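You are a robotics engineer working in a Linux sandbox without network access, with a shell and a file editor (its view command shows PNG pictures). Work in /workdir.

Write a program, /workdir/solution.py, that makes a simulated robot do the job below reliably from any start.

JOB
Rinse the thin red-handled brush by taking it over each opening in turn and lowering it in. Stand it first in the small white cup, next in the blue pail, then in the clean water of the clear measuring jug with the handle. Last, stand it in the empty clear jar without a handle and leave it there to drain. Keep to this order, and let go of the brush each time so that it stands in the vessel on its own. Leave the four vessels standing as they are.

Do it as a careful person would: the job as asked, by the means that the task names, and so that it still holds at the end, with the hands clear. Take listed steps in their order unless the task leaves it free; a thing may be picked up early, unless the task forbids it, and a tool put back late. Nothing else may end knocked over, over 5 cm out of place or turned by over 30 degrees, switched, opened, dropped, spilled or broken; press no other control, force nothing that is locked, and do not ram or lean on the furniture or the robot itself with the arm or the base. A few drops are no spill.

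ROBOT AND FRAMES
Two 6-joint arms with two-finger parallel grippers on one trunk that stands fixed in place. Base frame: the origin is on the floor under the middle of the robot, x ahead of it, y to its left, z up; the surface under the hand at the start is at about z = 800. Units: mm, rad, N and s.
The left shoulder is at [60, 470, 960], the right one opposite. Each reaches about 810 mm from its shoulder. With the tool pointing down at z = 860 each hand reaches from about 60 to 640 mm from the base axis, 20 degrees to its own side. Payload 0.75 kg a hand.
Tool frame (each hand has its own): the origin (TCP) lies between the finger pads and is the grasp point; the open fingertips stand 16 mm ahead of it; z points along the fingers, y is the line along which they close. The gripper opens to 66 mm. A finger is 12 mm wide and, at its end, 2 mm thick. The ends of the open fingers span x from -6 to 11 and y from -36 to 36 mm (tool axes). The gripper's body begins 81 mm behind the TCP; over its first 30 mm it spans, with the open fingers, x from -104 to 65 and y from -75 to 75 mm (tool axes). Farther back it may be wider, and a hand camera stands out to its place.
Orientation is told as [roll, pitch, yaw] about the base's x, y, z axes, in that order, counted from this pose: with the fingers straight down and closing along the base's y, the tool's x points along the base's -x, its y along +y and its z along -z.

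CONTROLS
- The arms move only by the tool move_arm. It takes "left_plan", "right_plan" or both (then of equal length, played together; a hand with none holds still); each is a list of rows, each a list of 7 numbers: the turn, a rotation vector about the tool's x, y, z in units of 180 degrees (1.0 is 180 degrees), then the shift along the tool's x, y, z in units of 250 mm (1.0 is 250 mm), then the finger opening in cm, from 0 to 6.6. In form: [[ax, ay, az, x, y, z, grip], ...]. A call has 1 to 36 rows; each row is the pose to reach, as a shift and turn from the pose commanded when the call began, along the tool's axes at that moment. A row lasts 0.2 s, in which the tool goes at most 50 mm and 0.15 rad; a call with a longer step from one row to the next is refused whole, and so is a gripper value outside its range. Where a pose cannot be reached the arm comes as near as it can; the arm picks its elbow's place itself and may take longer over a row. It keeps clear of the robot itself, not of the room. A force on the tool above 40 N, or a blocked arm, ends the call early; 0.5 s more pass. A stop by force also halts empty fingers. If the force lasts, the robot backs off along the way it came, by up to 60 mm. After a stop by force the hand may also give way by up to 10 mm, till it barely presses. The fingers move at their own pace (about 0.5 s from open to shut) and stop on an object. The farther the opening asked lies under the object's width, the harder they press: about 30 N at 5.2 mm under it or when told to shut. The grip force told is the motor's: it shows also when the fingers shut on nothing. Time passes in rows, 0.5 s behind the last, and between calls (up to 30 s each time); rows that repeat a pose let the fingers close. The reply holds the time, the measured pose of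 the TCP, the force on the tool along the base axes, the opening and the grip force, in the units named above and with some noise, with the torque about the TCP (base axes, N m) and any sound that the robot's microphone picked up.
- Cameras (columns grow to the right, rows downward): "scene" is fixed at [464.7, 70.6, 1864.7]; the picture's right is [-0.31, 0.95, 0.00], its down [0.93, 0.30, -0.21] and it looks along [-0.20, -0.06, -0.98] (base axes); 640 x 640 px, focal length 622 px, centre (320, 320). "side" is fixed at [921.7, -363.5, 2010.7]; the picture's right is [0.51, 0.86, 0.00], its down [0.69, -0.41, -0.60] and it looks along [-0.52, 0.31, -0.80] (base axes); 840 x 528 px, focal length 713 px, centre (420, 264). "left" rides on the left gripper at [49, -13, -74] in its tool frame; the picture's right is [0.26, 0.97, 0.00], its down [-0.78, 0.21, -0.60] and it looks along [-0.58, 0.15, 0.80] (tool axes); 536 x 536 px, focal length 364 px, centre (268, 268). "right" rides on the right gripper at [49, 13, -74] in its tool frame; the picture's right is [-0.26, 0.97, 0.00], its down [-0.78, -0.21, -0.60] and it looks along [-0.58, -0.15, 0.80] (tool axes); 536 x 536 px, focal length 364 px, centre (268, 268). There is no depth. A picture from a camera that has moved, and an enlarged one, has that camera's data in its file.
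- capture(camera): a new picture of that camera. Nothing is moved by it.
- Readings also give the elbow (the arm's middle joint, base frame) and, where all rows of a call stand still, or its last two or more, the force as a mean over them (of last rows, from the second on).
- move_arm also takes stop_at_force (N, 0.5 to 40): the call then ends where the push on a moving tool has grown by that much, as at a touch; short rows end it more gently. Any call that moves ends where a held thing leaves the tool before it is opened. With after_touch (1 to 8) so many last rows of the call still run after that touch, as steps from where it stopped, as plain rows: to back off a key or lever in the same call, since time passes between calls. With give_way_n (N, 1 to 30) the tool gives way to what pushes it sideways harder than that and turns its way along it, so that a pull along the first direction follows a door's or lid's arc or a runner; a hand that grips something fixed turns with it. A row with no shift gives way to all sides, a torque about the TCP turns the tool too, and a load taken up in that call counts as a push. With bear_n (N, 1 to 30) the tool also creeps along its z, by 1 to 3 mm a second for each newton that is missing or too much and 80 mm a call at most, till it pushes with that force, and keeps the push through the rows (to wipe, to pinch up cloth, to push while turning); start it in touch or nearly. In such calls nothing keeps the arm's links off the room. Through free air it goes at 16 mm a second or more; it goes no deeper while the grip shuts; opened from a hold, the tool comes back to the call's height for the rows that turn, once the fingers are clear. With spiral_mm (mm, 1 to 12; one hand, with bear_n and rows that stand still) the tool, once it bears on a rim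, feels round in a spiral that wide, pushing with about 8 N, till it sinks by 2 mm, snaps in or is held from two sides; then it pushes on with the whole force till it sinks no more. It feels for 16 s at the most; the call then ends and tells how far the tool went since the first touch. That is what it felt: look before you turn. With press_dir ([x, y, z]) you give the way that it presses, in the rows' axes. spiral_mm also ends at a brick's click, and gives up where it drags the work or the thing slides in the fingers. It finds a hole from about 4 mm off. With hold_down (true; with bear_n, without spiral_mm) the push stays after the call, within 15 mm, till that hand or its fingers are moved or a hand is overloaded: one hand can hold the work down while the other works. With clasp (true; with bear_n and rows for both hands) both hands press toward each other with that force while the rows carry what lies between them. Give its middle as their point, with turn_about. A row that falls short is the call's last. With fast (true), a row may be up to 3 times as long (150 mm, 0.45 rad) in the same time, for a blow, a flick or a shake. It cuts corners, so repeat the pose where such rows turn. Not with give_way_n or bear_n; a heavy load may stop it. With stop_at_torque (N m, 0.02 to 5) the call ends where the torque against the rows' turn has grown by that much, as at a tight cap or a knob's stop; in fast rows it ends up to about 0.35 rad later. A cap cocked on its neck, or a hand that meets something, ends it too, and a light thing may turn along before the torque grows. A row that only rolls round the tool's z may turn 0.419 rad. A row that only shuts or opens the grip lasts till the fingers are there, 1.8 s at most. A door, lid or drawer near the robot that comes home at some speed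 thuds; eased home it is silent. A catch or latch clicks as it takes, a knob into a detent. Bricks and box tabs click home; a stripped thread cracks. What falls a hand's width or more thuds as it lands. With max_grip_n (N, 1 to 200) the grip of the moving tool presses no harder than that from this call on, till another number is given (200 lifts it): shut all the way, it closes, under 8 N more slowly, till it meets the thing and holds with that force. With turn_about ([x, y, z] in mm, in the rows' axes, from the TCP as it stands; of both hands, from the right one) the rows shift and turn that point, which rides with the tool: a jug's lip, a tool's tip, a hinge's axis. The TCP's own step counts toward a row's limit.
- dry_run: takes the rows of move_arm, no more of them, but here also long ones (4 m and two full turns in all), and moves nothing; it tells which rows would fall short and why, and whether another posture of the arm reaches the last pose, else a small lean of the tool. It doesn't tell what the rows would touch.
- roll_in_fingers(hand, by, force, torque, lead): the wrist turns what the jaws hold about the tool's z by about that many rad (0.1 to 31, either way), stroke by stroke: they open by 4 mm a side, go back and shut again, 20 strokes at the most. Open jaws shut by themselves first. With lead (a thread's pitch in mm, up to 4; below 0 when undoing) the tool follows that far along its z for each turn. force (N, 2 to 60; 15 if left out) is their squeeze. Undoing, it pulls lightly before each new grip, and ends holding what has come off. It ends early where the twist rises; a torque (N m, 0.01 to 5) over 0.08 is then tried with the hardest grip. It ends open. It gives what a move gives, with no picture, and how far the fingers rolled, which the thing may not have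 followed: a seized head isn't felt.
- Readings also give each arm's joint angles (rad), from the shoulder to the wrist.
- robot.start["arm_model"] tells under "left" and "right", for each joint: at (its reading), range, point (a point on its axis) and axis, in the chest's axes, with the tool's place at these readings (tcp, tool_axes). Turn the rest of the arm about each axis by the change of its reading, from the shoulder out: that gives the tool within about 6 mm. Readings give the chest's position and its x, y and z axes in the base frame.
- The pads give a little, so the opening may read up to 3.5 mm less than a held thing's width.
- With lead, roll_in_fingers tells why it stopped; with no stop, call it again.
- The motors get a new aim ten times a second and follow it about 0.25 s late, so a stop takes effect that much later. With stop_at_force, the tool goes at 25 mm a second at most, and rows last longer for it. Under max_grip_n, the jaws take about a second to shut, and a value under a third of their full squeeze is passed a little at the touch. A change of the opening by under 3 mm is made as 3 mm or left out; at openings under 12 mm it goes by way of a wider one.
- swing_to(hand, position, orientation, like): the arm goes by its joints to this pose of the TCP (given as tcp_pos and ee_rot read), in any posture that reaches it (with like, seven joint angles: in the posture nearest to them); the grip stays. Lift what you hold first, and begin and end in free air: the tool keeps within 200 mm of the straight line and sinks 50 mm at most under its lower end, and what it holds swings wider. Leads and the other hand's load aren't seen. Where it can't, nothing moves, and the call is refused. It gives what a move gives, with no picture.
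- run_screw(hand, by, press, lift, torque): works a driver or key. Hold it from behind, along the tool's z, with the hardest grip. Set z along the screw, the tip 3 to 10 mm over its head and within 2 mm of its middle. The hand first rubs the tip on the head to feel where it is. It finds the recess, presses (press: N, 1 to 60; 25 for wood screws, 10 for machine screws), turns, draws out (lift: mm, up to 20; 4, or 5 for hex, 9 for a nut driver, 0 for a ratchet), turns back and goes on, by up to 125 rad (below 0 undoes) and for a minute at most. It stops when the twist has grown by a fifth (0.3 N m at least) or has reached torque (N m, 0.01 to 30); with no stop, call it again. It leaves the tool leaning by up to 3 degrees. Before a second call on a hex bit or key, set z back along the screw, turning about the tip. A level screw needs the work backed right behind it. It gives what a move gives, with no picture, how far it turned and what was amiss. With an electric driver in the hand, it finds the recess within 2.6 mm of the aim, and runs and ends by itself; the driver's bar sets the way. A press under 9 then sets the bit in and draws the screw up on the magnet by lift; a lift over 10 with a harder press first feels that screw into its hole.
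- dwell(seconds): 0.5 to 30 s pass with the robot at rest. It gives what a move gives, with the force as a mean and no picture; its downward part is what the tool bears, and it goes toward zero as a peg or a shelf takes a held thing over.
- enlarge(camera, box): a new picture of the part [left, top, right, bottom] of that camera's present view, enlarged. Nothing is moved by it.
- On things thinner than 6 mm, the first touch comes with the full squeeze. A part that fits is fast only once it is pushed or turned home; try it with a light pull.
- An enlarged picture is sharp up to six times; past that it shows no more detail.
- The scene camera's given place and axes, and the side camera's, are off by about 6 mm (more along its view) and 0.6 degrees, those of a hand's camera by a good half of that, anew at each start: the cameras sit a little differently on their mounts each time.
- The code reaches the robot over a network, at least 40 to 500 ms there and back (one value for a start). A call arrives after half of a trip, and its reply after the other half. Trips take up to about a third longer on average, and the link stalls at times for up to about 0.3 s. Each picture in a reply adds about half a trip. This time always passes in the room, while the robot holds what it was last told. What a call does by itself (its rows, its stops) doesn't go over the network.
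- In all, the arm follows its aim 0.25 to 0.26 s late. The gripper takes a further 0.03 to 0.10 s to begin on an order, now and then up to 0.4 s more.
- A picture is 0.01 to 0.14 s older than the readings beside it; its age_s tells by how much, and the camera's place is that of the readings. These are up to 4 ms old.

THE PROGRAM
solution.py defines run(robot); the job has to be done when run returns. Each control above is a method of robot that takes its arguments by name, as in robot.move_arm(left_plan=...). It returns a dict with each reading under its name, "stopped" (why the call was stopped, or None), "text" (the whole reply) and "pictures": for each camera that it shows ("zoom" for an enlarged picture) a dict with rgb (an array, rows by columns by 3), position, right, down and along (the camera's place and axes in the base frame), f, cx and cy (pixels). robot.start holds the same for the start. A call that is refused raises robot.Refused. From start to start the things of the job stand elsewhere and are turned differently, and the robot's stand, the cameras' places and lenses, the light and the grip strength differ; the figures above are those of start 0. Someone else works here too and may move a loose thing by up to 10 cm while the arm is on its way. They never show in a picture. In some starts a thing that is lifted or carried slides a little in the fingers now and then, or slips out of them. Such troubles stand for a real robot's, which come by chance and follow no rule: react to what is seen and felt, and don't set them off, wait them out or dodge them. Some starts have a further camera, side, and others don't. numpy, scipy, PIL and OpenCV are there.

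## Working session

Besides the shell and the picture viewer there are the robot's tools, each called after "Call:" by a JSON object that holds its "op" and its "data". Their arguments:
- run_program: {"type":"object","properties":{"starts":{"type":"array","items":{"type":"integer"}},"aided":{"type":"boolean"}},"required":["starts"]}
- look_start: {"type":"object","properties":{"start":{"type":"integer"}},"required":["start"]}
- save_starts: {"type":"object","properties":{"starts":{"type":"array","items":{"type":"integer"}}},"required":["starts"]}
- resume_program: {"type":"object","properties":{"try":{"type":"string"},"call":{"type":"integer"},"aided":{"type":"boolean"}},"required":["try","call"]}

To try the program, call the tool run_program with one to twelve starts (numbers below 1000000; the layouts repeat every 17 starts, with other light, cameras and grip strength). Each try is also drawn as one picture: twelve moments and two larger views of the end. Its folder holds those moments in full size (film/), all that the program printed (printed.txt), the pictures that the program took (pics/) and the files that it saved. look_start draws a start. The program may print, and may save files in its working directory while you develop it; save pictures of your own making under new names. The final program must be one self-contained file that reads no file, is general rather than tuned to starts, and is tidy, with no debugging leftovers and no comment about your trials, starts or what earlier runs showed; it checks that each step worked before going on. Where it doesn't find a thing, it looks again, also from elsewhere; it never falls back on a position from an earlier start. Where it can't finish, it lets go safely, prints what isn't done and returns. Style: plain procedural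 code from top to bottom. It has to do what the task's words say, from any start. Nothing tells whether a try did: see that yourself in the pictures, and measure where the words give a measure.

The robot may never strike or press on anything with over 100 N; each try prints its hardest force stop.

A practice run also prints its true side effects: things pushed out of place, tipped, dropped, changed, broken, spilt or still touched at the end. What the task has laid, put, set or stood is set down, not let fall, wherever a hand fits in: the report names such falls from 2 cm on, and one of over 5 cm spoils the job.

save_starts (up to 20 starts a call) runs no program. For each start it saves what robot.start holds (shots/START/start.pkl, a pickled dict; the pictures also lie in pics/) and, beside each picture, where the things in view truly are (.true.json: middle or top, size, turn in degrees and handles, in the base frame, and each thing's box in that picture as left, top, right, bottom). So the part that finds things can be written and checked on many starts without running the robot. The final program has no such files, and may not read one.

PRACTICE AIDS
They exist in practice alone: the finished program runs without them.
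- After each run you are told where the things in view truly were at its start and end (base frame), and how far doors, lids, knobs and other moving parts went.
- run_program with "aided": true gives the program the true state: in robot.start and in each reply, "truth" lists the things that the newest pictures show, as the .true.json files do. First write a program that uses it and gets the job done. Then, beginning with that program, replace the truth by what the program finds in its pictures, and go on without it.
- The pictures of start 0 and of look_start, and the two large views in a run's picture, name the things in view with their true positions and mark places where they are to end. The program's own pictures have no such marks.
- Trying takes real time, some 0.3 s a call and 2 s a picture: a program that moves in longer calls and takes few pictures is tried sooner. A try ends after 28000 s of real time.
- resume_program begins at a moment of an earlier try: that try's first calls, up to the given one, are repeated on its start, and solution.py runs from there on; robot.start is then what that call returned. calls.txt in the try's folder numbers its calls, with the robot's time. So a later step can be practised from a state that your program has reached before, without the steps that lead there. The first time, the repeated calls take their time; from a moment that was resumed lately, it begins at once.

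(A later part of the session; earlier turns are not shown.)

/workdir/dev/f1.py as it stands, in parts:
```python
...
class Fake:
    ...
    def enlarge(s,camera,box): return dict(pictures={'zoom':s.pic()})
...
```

```bash
cd /workdir; cat runs/024_start5004/calls.txt | sed -n 55,225p | paste - - - - ; cat runs/024_start5004/pics/088_zoom.json; ls runs/024_start5004/pics | grep png | tr '\n' ' '
```

```text
55 96.8 s capture	56 97.3 s enlarge	57 101.0 s move_arm	58 103.4 s move_arm
59 106.1 s dwell	60 107.3 s dwell	61 107.6 s enlarge	62 108.1 s capture
63 108.7 s enlarge	64 116.8 s move_arm	65 118.0 s dwell	66 118.2 s capture
67 118.8 s capture	68 119.3 s capture	69 122.2 s move_arm	70 124.3 s move_arm
71 125.5 s dwell	72 125.8 s enlarge	73 126.4 s capture	74 126.9 s enlarge
75 131.3 s move_arm	76 132.5 s dwell	77 132.8 s enlarge	78 133.3 s capture
79 133.9 s enlarge	80 137.9 s move_arm	81 139.8 s move_arm	82 141.4 s move_arm
83 142.5 s move_arm	84 144.2 s move_arm	85 146.8 s move_arm	86 148.0 s dwell
87 148.2 s enlarge	88 148.8 s capture	89 149.3 s enlarge	90 156.3 s move_arm
91 158.2 s move_arm	92 159.4 s dwell	93 159.6 s enlarge	94 160.3 s capture
95 160.8 s enlarge	96 163.6 s move_arm	97 168.6 s move_arm	98 169.8 s dwell
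99 170.0 s enlarge	100 170.6 s capture	101 171.2 s enlarge	102 175.0 s move_arm
103 176.2 s dwell	104 176.5 s enlarge	105 177.1 s capture	106 177.6 s enlarge
107 181.5 s move_arm	108 184.1 s move_arm	109 186.8 s dwell	110 188.0 s dwell
111 188.2 s enlarge	112 188.9 s capture	113 189.4 s enlarge	114 197.9 s move_arm
115 199.1 s move_arm	116 200.3 s dwell	117 200.5 s capture	118 201.2 s capture
119 201.7 s capture	120 204.2 s move_arm	121 209.1 s move_arm	122 210.3 s dwell
123 210.6 s enlarge	124 211.2 s enlarge	125 211.8 s capture	126 216.2 s move_arm
127 217.7 s move_arm	128 219.2 s move_arm	129 220.5 s dwell	130 220.7 s enlarge
131 221.4 s enlarge	132 222.0 s capture	133 226.0 s move_arm	134 227.5 s move_arm
135 228.6 s move_arm	136 230.8 s move_arm	137 235.5 s move_arm	138 236.8 s dwell
139 237.0 s enlarge	140 237.7 s enlarge	141 238.3 s capture	142 239.7 s capture
143 244.4 s move_arm	144 245.6 s dwell	145 245.8 s enlarge	146 246.4 s enlarge
147 247.0 s capture	148 250.0 s move_arm	149 255.1 s move_arm	150 256.4 s dwell
151 256.6 s enlarge	152 257.3 s enlarge	153 257.8 s capture	154 262.0 s move_arm
155 263.2 s dwell	156 263.5 s enlarge	157 264.1 s enlarge	158 264.7 s capture
159 268.3 s move_arm	160 270.9 s move_arm	161 273.6 s dwell	162 274.8 s dwell
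163 275.1 s enlarge	164 275.7 s enlarge	165 276.3 s capture	166 281.6 s move_arm
167 282.8 s dwell	168 283.0 s capture	169 283.7 s capture	170 284.2 s capture
171 287.1 s move_arm	172 289.8 s move_arm	173 291.0 s dwell	174 291.3 s enlarge
175 291.9 s enlarge	176 292.4 s capture	177 296.2 s move_arm	178 297.7 s move_arm
179 299.2 s move_arm	180 300.5 s dwell	181 300.7 s enlarge	182 301.4 s enlarge
183 302.0 s capture	184 305.8 s move_arm	185 306.9 s move_arm	186 309.0 s move_arm
187 314.1 s move_arm	188 315.4 s dwell	189 315.6 s enlarge	190 316.2 s enlarge
191 316.8 s capture	192 320.9 s move_arm	193 322.1 s dwell	194 322.4 s enlarge
195 322.9 s enlarge	196 323.5 s capture	197 326.5 s move_arm	198 331.6 s move_arm
199 333.1 s move_arm	200 334.4 s dwell	201 334.6 s enlarge	202 335.2 s enlarge
203 335.7 s capture	204 339.4 s move_arm	205 340.6 s dwell	206 340.8 s enlarge
207 341.4 s enlarge	208 341.9 s capture	209 344.8 s move_arm	210 347.1 s move_arm
211 349.9 s dwell	212 351.1 s dwell	213 351.3 s enlarge	214 351.9 s enlarge
215 352.5 s capture	216 356.6 s move_arm	217 359.7 s move_arm	218 360.8 s move_arm
219 362.1 s dwell	220 362.3 s capture	221 362.9 s capture	222 363.4 s capture
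{"position": [497.0, 292.0, 1872.4], "right": [-0.8802, 0.4747, 0.0], "down": [0.4457, 0.8264, -0.344], "along": [-0.1633, -0.3028, -0.939], "f": 1588.2, "cx": 855.1, "cy": 523.0, "age_s": 0.038}000_left.png 000_right.png 000_scene.png 000_side.png 002_right.png 005_left.png 007_scene.png 008_right.png 009_left.png 013_scene.png 014_right.png 015_left.png 020_zoom.png 021_right.png 022_zoom.png 026_zoom.png 027_right.png 028_zoom.png 045_zoom.png 046_right.png 047_zoom.png 048_scene.png 052_zoom.png 053_right.png 054_zoom.png 059_zoom.png 060_right.png 062_zoom.png 066_zoom.png 067_right.png 068_zoom.png 075_zoom.png 076_right.png 077_zoom.png 081_scene.png 082_right.png 083_left.png 088_zoom.png 089_right.png 090_zoom.png 094_zoom.png 095_right.png 096_zoom.png 106_zoom.png 107_right.png 108_zoom.png 113_zoom.png 114_right.png 115_zoom.png 120_zoom.png 121_right.png 122_zoom.png 125_zoom.png 126_right.png 127_zoom.png 134_zoom.png 135_right.png 136_zoom.png 141_scene.png 142_right.png 143_left.png 147_zoom.png 148_zoom.png 150_left.png 155_zoom.png 156_zoom.png 157_left.png 165_zoom.png 166_zoom.png 167_left.png 169_scene.png 172_zoom.png 173_zoom.png 174_left.png 179_zoom.png 180_zoom.png 181_left.png 184_zoom.png 185_zoom.png 186_left.png 192_zoom.png 193_zoom.png 194_left.png 197_scene.png 198_right.png 199_left.png 203_zoom.png 204_zoom.png 205_left.png 211_zoom.png 212_zoom.png 213_left.png 220_zoom.png 221_zoom.png 222_left.png 225_zoom.png 226_zoom.png 227_left.png 233_zoom.png 234_zoom.png 235_left.png 238_zoom.png 239_zoom.png 240_left.png 246_zoom.png 247_zoom.png 248_left.png 253_scene.png 254_right.png 255_left.png 
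```

```bash
cd /workdir; cat src/e_job.py
```

```text
# ---------------------------------------------------------------- the job

def park(robot, world, arm, y=500.0, x=400.0):
    """Puts a hand aside, with its camera looking along the row of vessels."""
    side = -SIDE[arm["name"]]
    goal = inverse(arm, np.array([x, side * y, TABLE + 360]), attitude(side * np.pi / 2, 0.55, 0))
    if np.abs(goal - arm["q"]).max() > 0.15:
        travel(robot, world, arm, goal)
    if arm["held"] is None and arm["opening"] != WIDE:
        set_fingers(robot, arm, WIDE)


def survey(robot, world):
    """Finds the vessels and the brush with the hands out of the way, from other spots too if need be."""
    for y, x in ((500, 400), (380, 300), (330, 430), (560, 330)):
        for arm in world["arms"].values():
            park(robot, world, arm, y, x)
            if arm["mount"] is None:
                picture = robot.capture(camera=arm["name"])["pictures"][arm["name"]]
                arm["mount"] = calibrate_mount(robot.start, arm["name"], picture)
        look(robot, world)
        if expected_brush(world) is not None and len(world["seen"]) == len(ORDER):
            break
    return expected_brush(world) is not None and len(world["places"]) == len(ORDER)


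def let_go(robot, arm):
    """Opens the fingers and draws them back."""
    set_fingers(robot, arm, AJAR)
    p, R = true_pose(arm)
    slide_to(robot, arm, p - STANDOFF * R[:, 2], R, 18.0)


def pick(robot, world, arm, hold, roll):
    """Takes the brush up. Returns whether it is in the fingers."""
    source, lying = vessel_holding(world["places"], world["brush"]), is_lying(world["brush"])
    set_fingers(robot, arm, AJAR)
    p, R = tool_for(hold, tip_of(world["brush"]), world["brush"][1], roll)
    if not (travel(robot, world, arm, inverse(arm, p - STANDOFF * R[:, 2], R)) and look_closely(robot, world, source)):
        return False
    p, R = tool_for(hold, tip_of(world["brush"]), world["brush"][1], roll)
    there = settle_at(robot, arm, p - 22 * R[:, 2], R) and look_closely(robot, world, source)
    if there:
        p, R = tool_for(hold, tip_of(world["brush"]), world["brush"][1], roll)
        there = feel_down(robot, arm, p, R) if lying else settle_at(robot, arm, p, R)
    if there and lying and abs(R[2, 1]) > 0.1:
        # With the hand leaning sideways, only the lower finger is on the table, and it rises from it as it closes.
        there = set_fingers(robot, arm, CLOSING) and feel_down(robot, arm, p, R, -2.0)
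    thickness = 2 * brush_radius(-hold[0] @ hold[1])
    if there and set_fingers(robot, arm, 0) and has_grip(arm) and arm["width"] < thickness + 2:
        arm["held"] = hold
        arm["shift"] = arm["shift"] + lying * (p - true_pose(arm)[0]) * UP
        slide_to(robot, arm, p + 20 * UP, R)
        if arm["held"] is not None:
            slide_to(robot, arm, plan_lift(world, arm, source, p, R), R, 16.0)
        look_closely(robot, world)
    if arm["held"] is None:
        let_go(robot, arm)
    return arm["held"] is not None


def lower(robot, world, arm, name, azimuth, gap, roll):
    """Lowers the brush from over the opening until its bristles are seen on the floor. Returns whether they are."""
    for height, leeway in ((VESSELS[name]["height"] + HOVER, None), (25, 4), (0, 10), (0, 12)):
        brush = stance(world, name, azimuth, gap)
        way = above(world, name) - tip_of(brush)
        p, R = tool_for(arm["held"], tip_of(brush) + way * min(1, height / way[2]), brush[1], roll)
        if not slide_to(robot, arm, p, R, free=height > 0) or (leeway and not look_closely(robot, world, name)):
            break
        if arm["held"] is None:
            break
        if leeway and vessel_holding(world["places"], world["brush"]) == name and tip_of(world["brush"])[2] < FLOOR + leeway:
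            return True
    if arm["held"] is not None:
        p, R = true_pose(arm)
        slide_to(robot, arm, p + UP * max(0, above(world, name)[2] - tip_of(held_brush(arm))[2]), R)
    return False


def stand(robot, world, arm, name, onward):
    """Carries the held brush over a vessel's opening, lowers it in and lets go. Returns whether it came to that."""
    surveyed = False
    for _ in range(7):
        choice = None if arm["held"] is None else plan_stance(world, arm, name, onward)
        if choice is None:
            break
        azimuth, gap, roll = choice
        pose = tool_for(arm["held"], above(world, name), stance(world, name, azimuth, gap)[1], roll)
        arrived = travel(robot, world, arm, inverse(arm, *pose))
        as_expected = look_closely(robot, world, name)
        if arm["held"] is None:
            break
        if world["brush"] is None or not (name in world["seen"] or surveyed):
            surveyed = survey(robot, world)
        elif arrived and as_expected and lower(robot, world, arm, name, *choice):
            let_go(robot, arm)
            world["brush"] = leaning_brush(world["places"], name, azimuth, VESSELS[name]["corner"])
            robot.dwell(seconds=2)
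            look_closely(robot, world, name)
            return True
    return False


def lay_down(robot, world, arm, name):
    """Brings the held brush down on to the table."""
    p, R = plan_lay_down(world, arm, name)
    travel(robot, world, arm, inverse(arm, p + 110 * UP, R))
    slide_to(robot, arm, p + 25 * UP, R)
    feel_down(robot, arm, p, R)


def transfer(robot, world, names):
    """Takes the brush to the first of the named vessels that it can be brought to, or else to a better place on the table.

    Returns the vessel in which it has been stood, or None."""
    for skipped, target in enumerate(names + (None,)):
        onward = onward_costs(world, target)
        plan = plan_pick(world, target, onward)
        if plan:
            break
    else:
        return None
    arm = plan[0]
    nearest = max(SIDE[arm["name"]] * y for y in (world["places"][target or names[0]][1], world["brush"][0][1]))
    park(robot, world, world["arms"][OTHER[arm["name"]]], np.clip(nearest + 480, 300, 550))
    if not (look(robot, world) and pick(robot, world, *plan)):
        return None
    for name in names[skipped:]:
        if arm["held"] is not None and stand(robot, world, arm, name, onward if name == target else onward_costs(world, name)):
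            return name
    if arm["held"] is not None:
        lay_down(robot, world, arm, names[0])
    let_go(robot, arm)
    return None


def run(robot):
    world = dict(places={}, seen=[], gone=[], brush=None, scene=camera_pose(robot.start["pictures"]["scene"]),
                 arms={hand: make_arm(robot.start, hand) for hand in HANDS})
    if not survey(robot, world):
        missing = [name for name in ORDER if name not in world["places"]] + ["brush"] * (world["brush"] is None)
        print("Nothing done. Not found:", ", ".join(missing))
        return
    # A step counts once the brush is seen standing where it was set down. From an earlier vessel, the rinsing goes on anew.
    step = 0
    for _ in range(TRANSFERS):
        stood = transfer(robot, world, ORDER[step::-1])
        confirmed = stood in ORDER[:-1] and stood == vessel_holding(world["places"], world["brush"])
        if not (confirmed or survey(robot, world)):
            break
        name = vessel_holding(world["places"], world["brush"])
        if name in ORDER[:step] or name == stood == ORDER[step]:
            step = ORDER.index(name) + 1
        if step == len(ORDER):
            print("Done: the brush has stood in the cup, the pail and the jug, and is left in the jar.")
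            return
    print("Not done: the brush has yet to be stood in the", ", ".join(ORDER[step:]))
```

```bash
cd /workdir; cat > dev/stands_clean.py <<'EOF'
# sheet of the program's own pictures right after each release (dwell, dwell, enlarge...) for runs of the clean build
import sys,re,glob,os,cv2,numpy as np
out=sys.argv[1]; rows=[]
for d in sys.argv[2:]:
    calls=[l.split() for l in open(d+'/calls.txt') if l.strip()]
    pics=sorted(p for p in glob.glob(d+'/pics/*.png') if not os.path.basename(p).startswith('000'))
    shots=[i for i,c in enumerate(calls) if c[3] in('capture','enlarge')]
    assert len(shots)==len(pics),(d,len(shots),len(pics))
    pic=dict(zip(shots,pics)); tiles=[]
    for i in range(len(calls)-2):
        if calls[i][3]=='dwell' and calls[i+1][3]=='dwell' and i+2 in pic:
            im=cv2.imread(pic[i+2])
            im=np.ascontiguousarray(cv2.resize(im,(380,380),interpolation=cv2.INTER_AREA))
            cv2.putText(im,d.split('start')[1]+' #%d call %d'%(len(tiles)+1,i+3),(4,16),0,0.55,(255,0,0),2)
            tiles.append(im)
    print(d,len(tiles))
    tiles+=[np.zeros((380,380,3),np.uint8)]*(4-len(tiles))
    rows.append(np.hstack(tiles[:4]))
cv2.imwrite(out,np.vstack(rows))
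EOF
python3 dev/stands_clean.py dev/s1.png runs/024_start500[0-3]; python3 dev/stands_clean.py dev/s2.png runs/024_start500[4-7]; python3 dev/stands_clean.py dev/s3.png runs/024_start500[89] runs/024_start501[01]
```

```text
runs/024_start5000 4
runs/024_start5001 4
runs/024_start5002 4
runs/024_start5003 4
runs/024_start5004 4
runs/024_start5005 4
runs/024_start5006 4
runs/024_start5007 4
runs/024_start5008 4
runs/024_start5009 4
runs/024_start5010 4
runs/024_start5011 4
```

View /workdir/dev/s1.png

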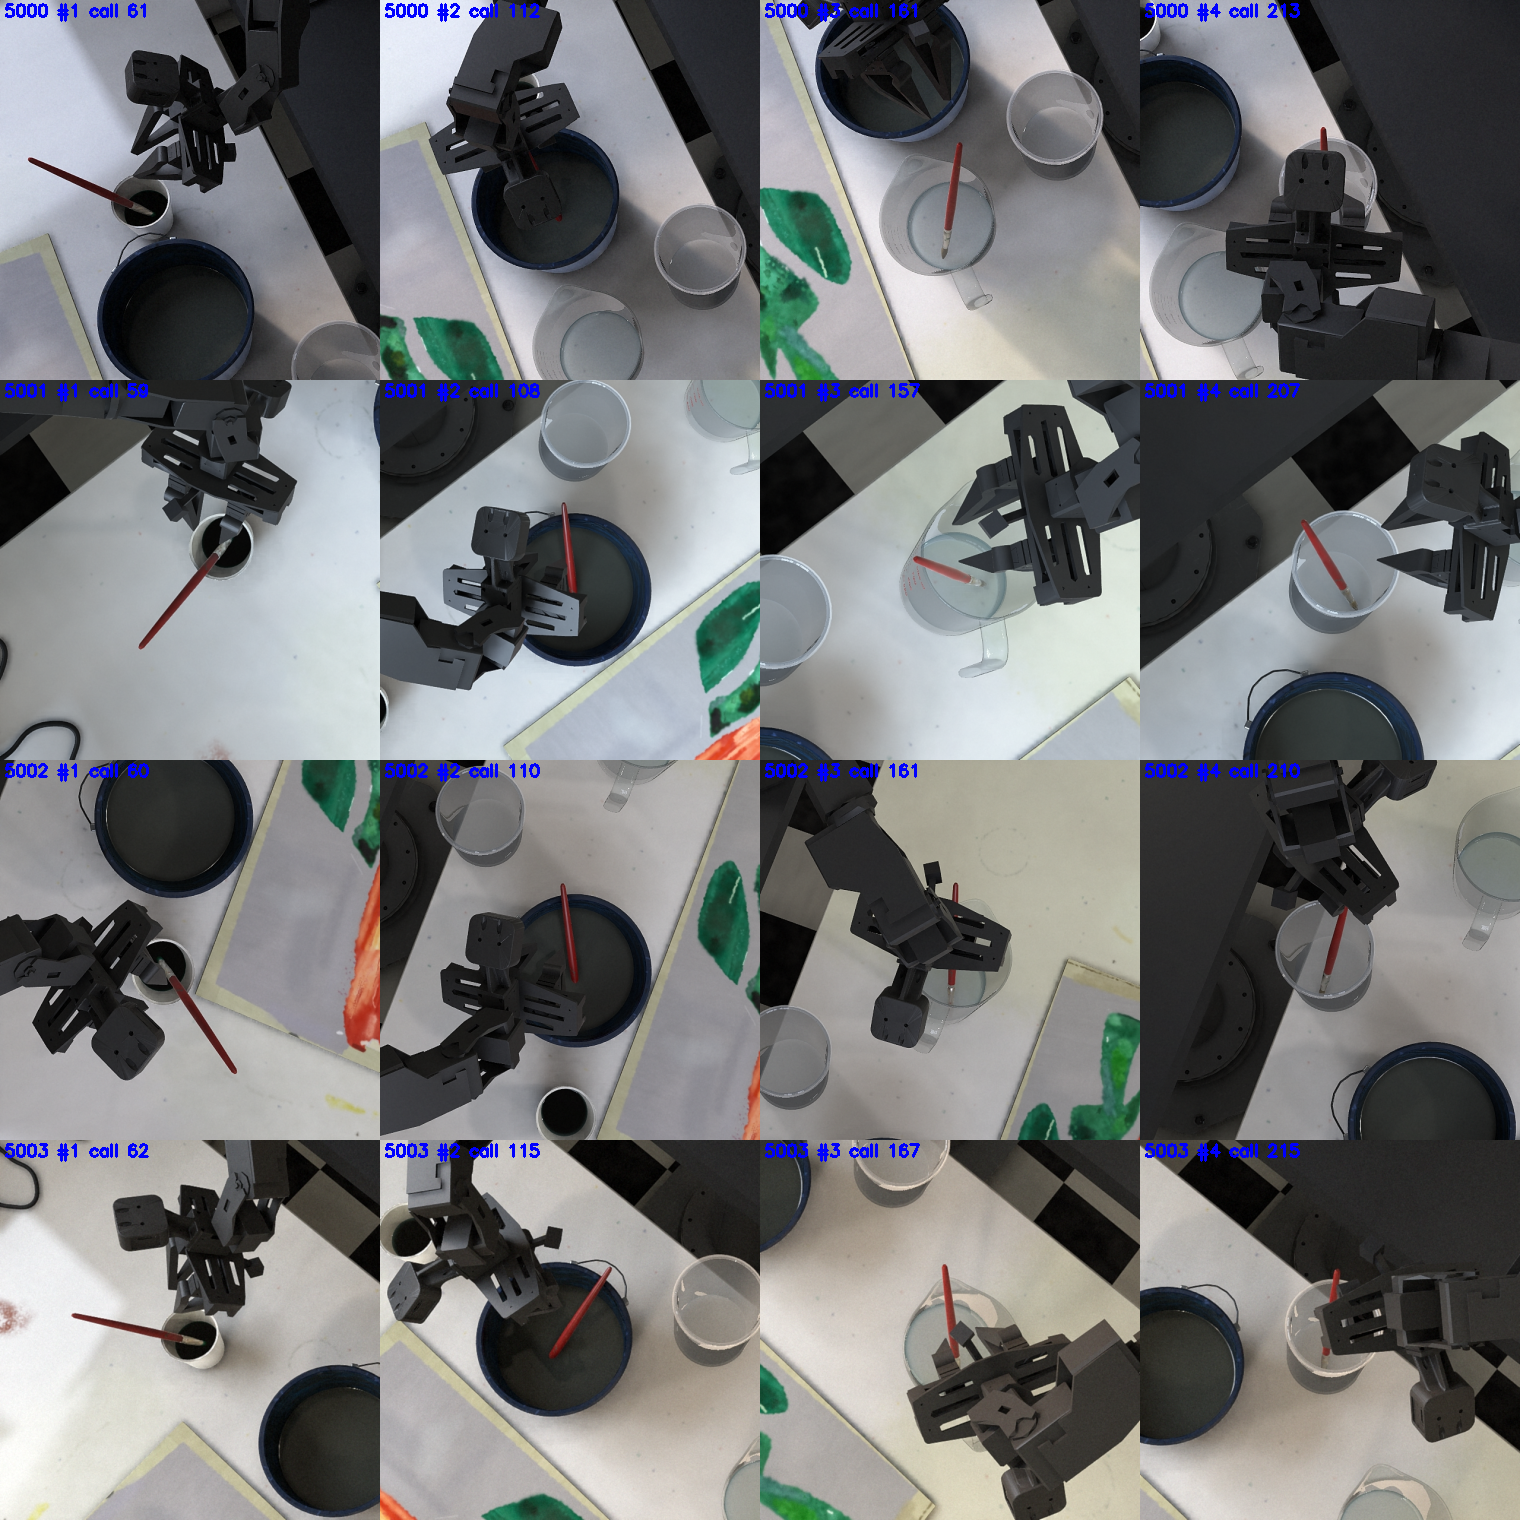

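View /workdir/dev/s2.png

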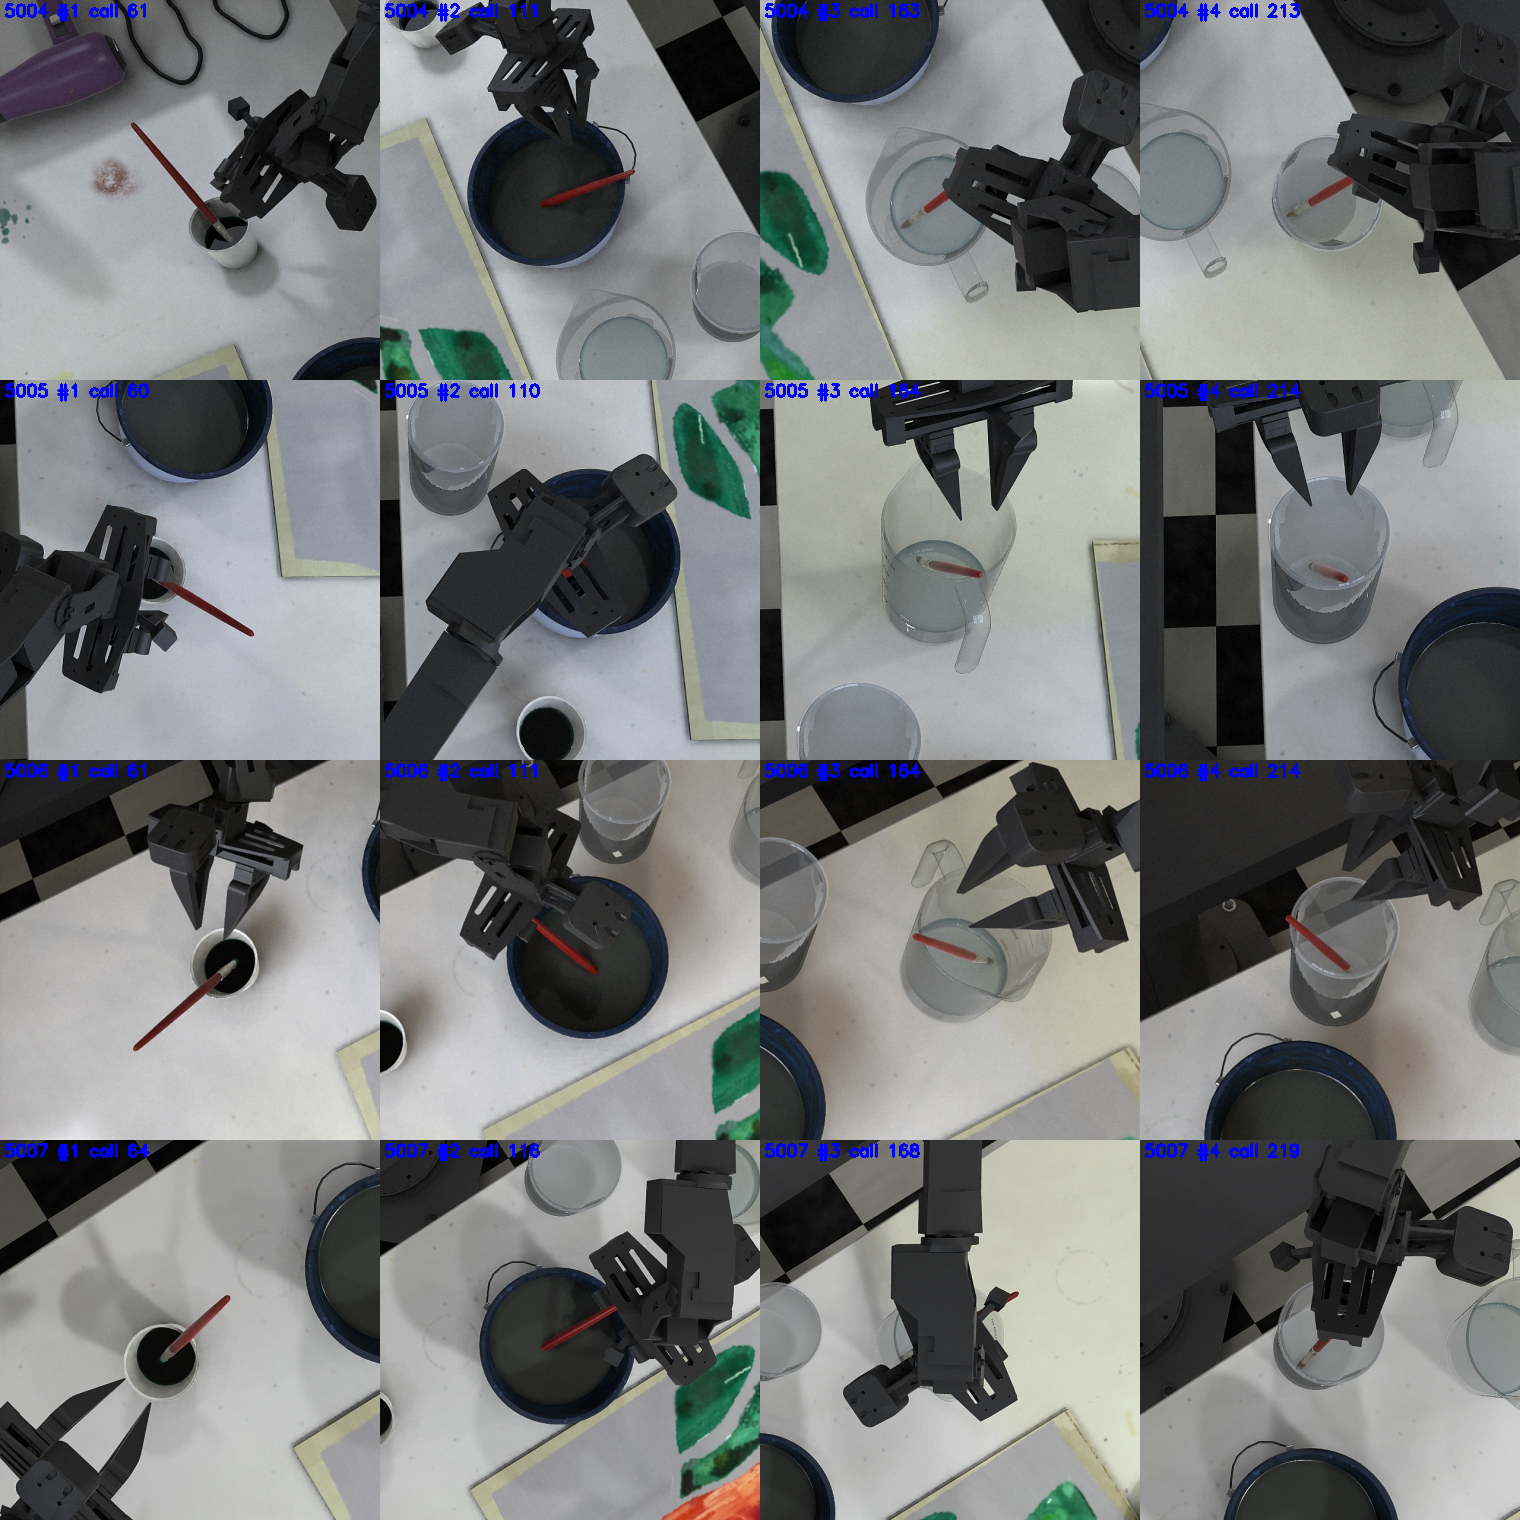

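View /workdir/dev/s3.png

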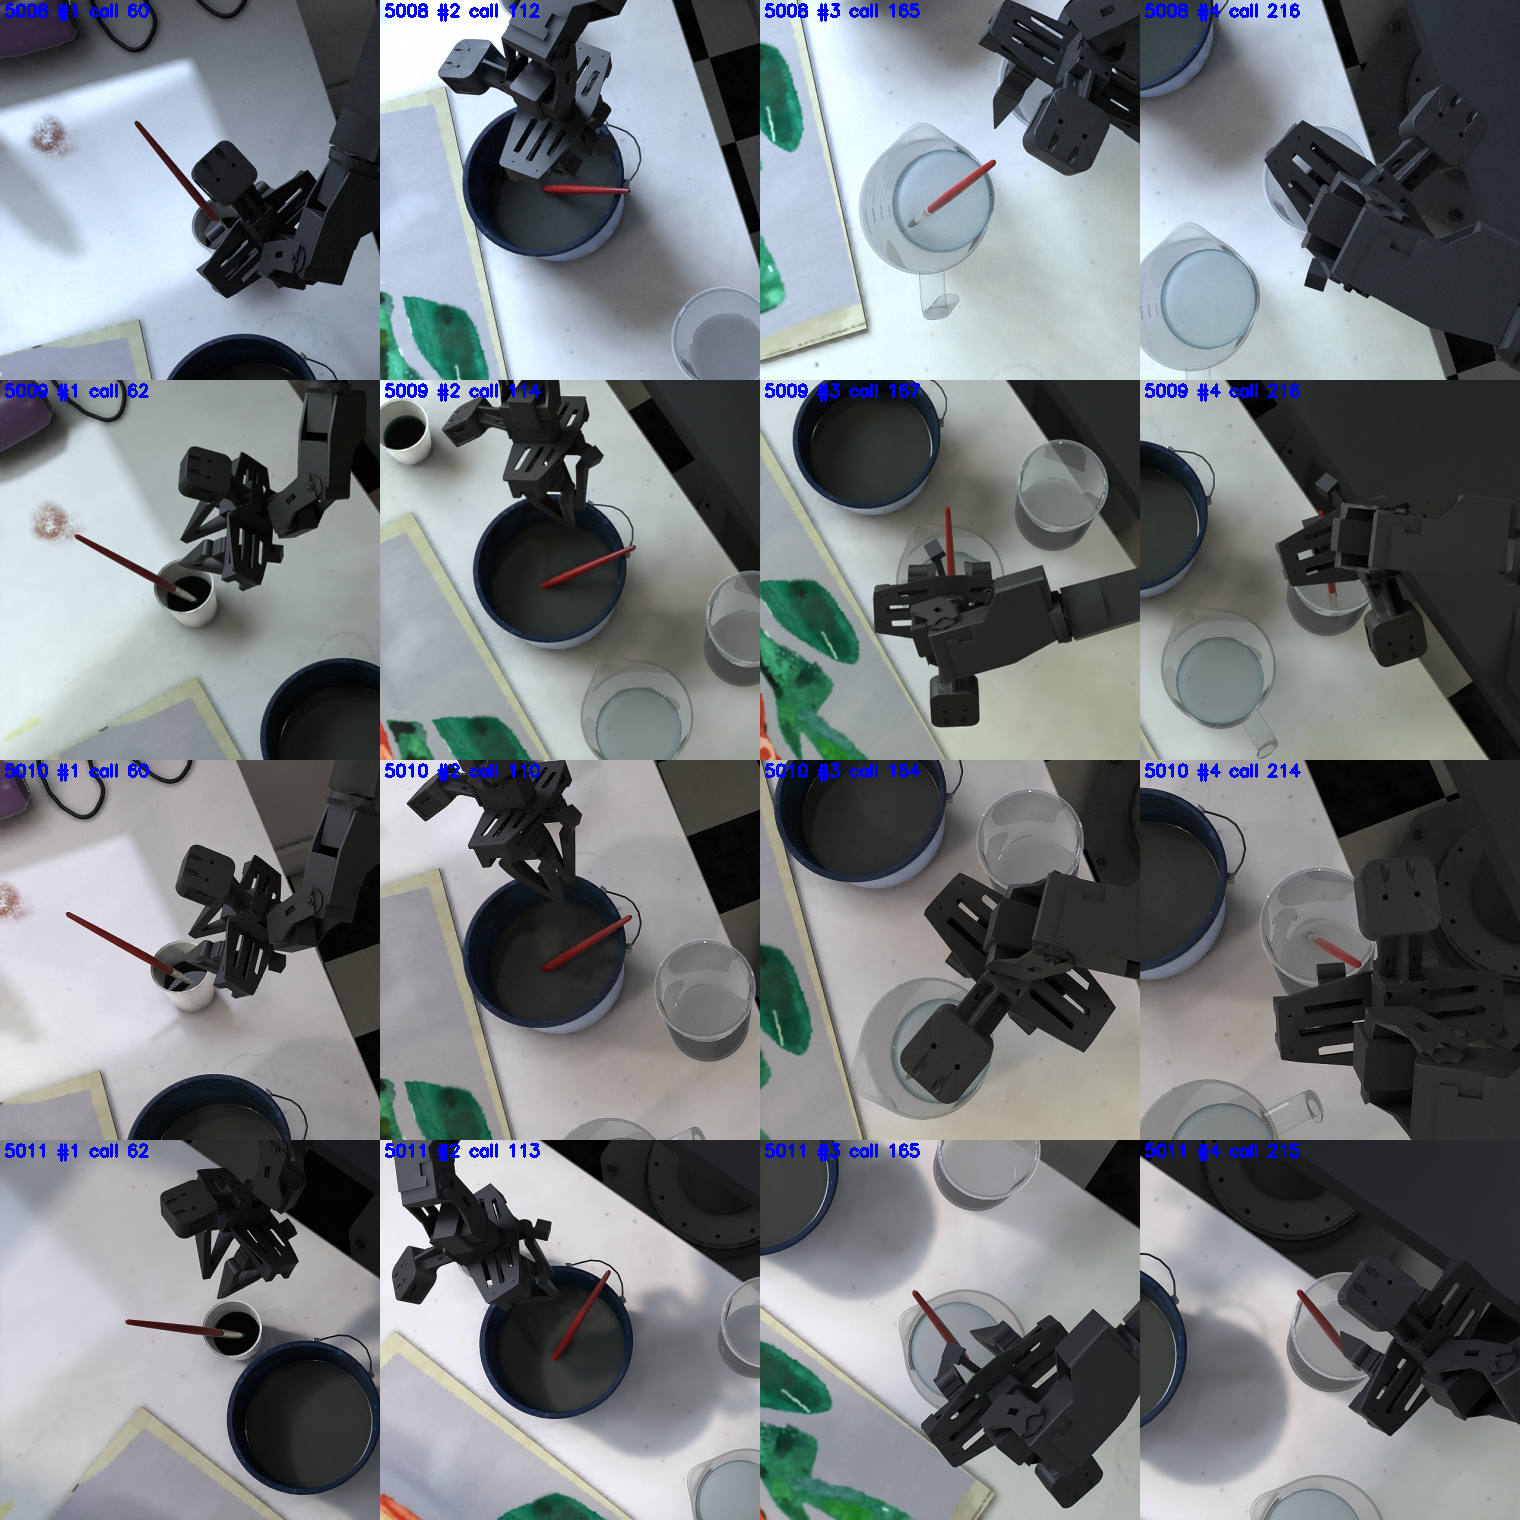

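```bash
cd /workdir; cat > dev/hidden.py <<'EOF'
import sys,glob,os,cv2,numpy as np
def load(s):
    d=f'runs/024_start{s}'
    calls=[l.split() for l in open(d+'/calls.txt') if l.strip()]
    pics=sorted(p for p in glob.glob(d+'/pics/*.png') if not os.path.basename(p).startswith('000'))
    shots=[i for i,c in enumerate(calls) if c[3] in('capture','enlarge')]
    return calls,dict(zip(shots,pics))
def tile(p,t):
    im=np.ascontiguousarray(cv2.resize(cv2.imread(p),(380,380),interpolation=cv2.INTER_AREA))
    cv2.putText(im,t,(4,16),0,0.55,(255,0,0),2); return im
T=[]
for s,c,n in ((5000,112,'pail'),(5000,213,'jar'),(5005,110,'pail'),(5007,168,'jug'),(5008,216,'jar'),(5010,164,'jug')):
    calls,pic=load(s)
    for k in (c,c+1):
        T.append(tile(pic[k],f'{s} {n} '+os.path.basename(pic[k])))
cv2.imwrite('dev/s4.png',np.vstack([np.hstack(T[i:i+4]) for i in range(0,12,4)]))
calls,pic=load(5004)
T=[tile(pic[k],f'call {k+1} t={calls[k][1]}') for k in sorted(pic) if 'scene' in pic[k]]
print(len(T))
T+=[np.zeros_like(T[0])]*(-len(T)%4)
cv2.imwrite('dev/s5.png',np.vstack([np.hstack(T[i:i+4]) for i in range(0,len(T),4)]))
EOF
python3 dev/hidden.py; for s in 5006 5007; do awk '{print $4}' runs/024_start$s/calls.txt | sort | uniq -c | tr '\n' ' '; echo; done
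```

```text
8
     48 capture      38 dwell      56 enlarge      81 move_arm 
     48 capture      38 dwell      56 enlarge      87 move_arm 
```

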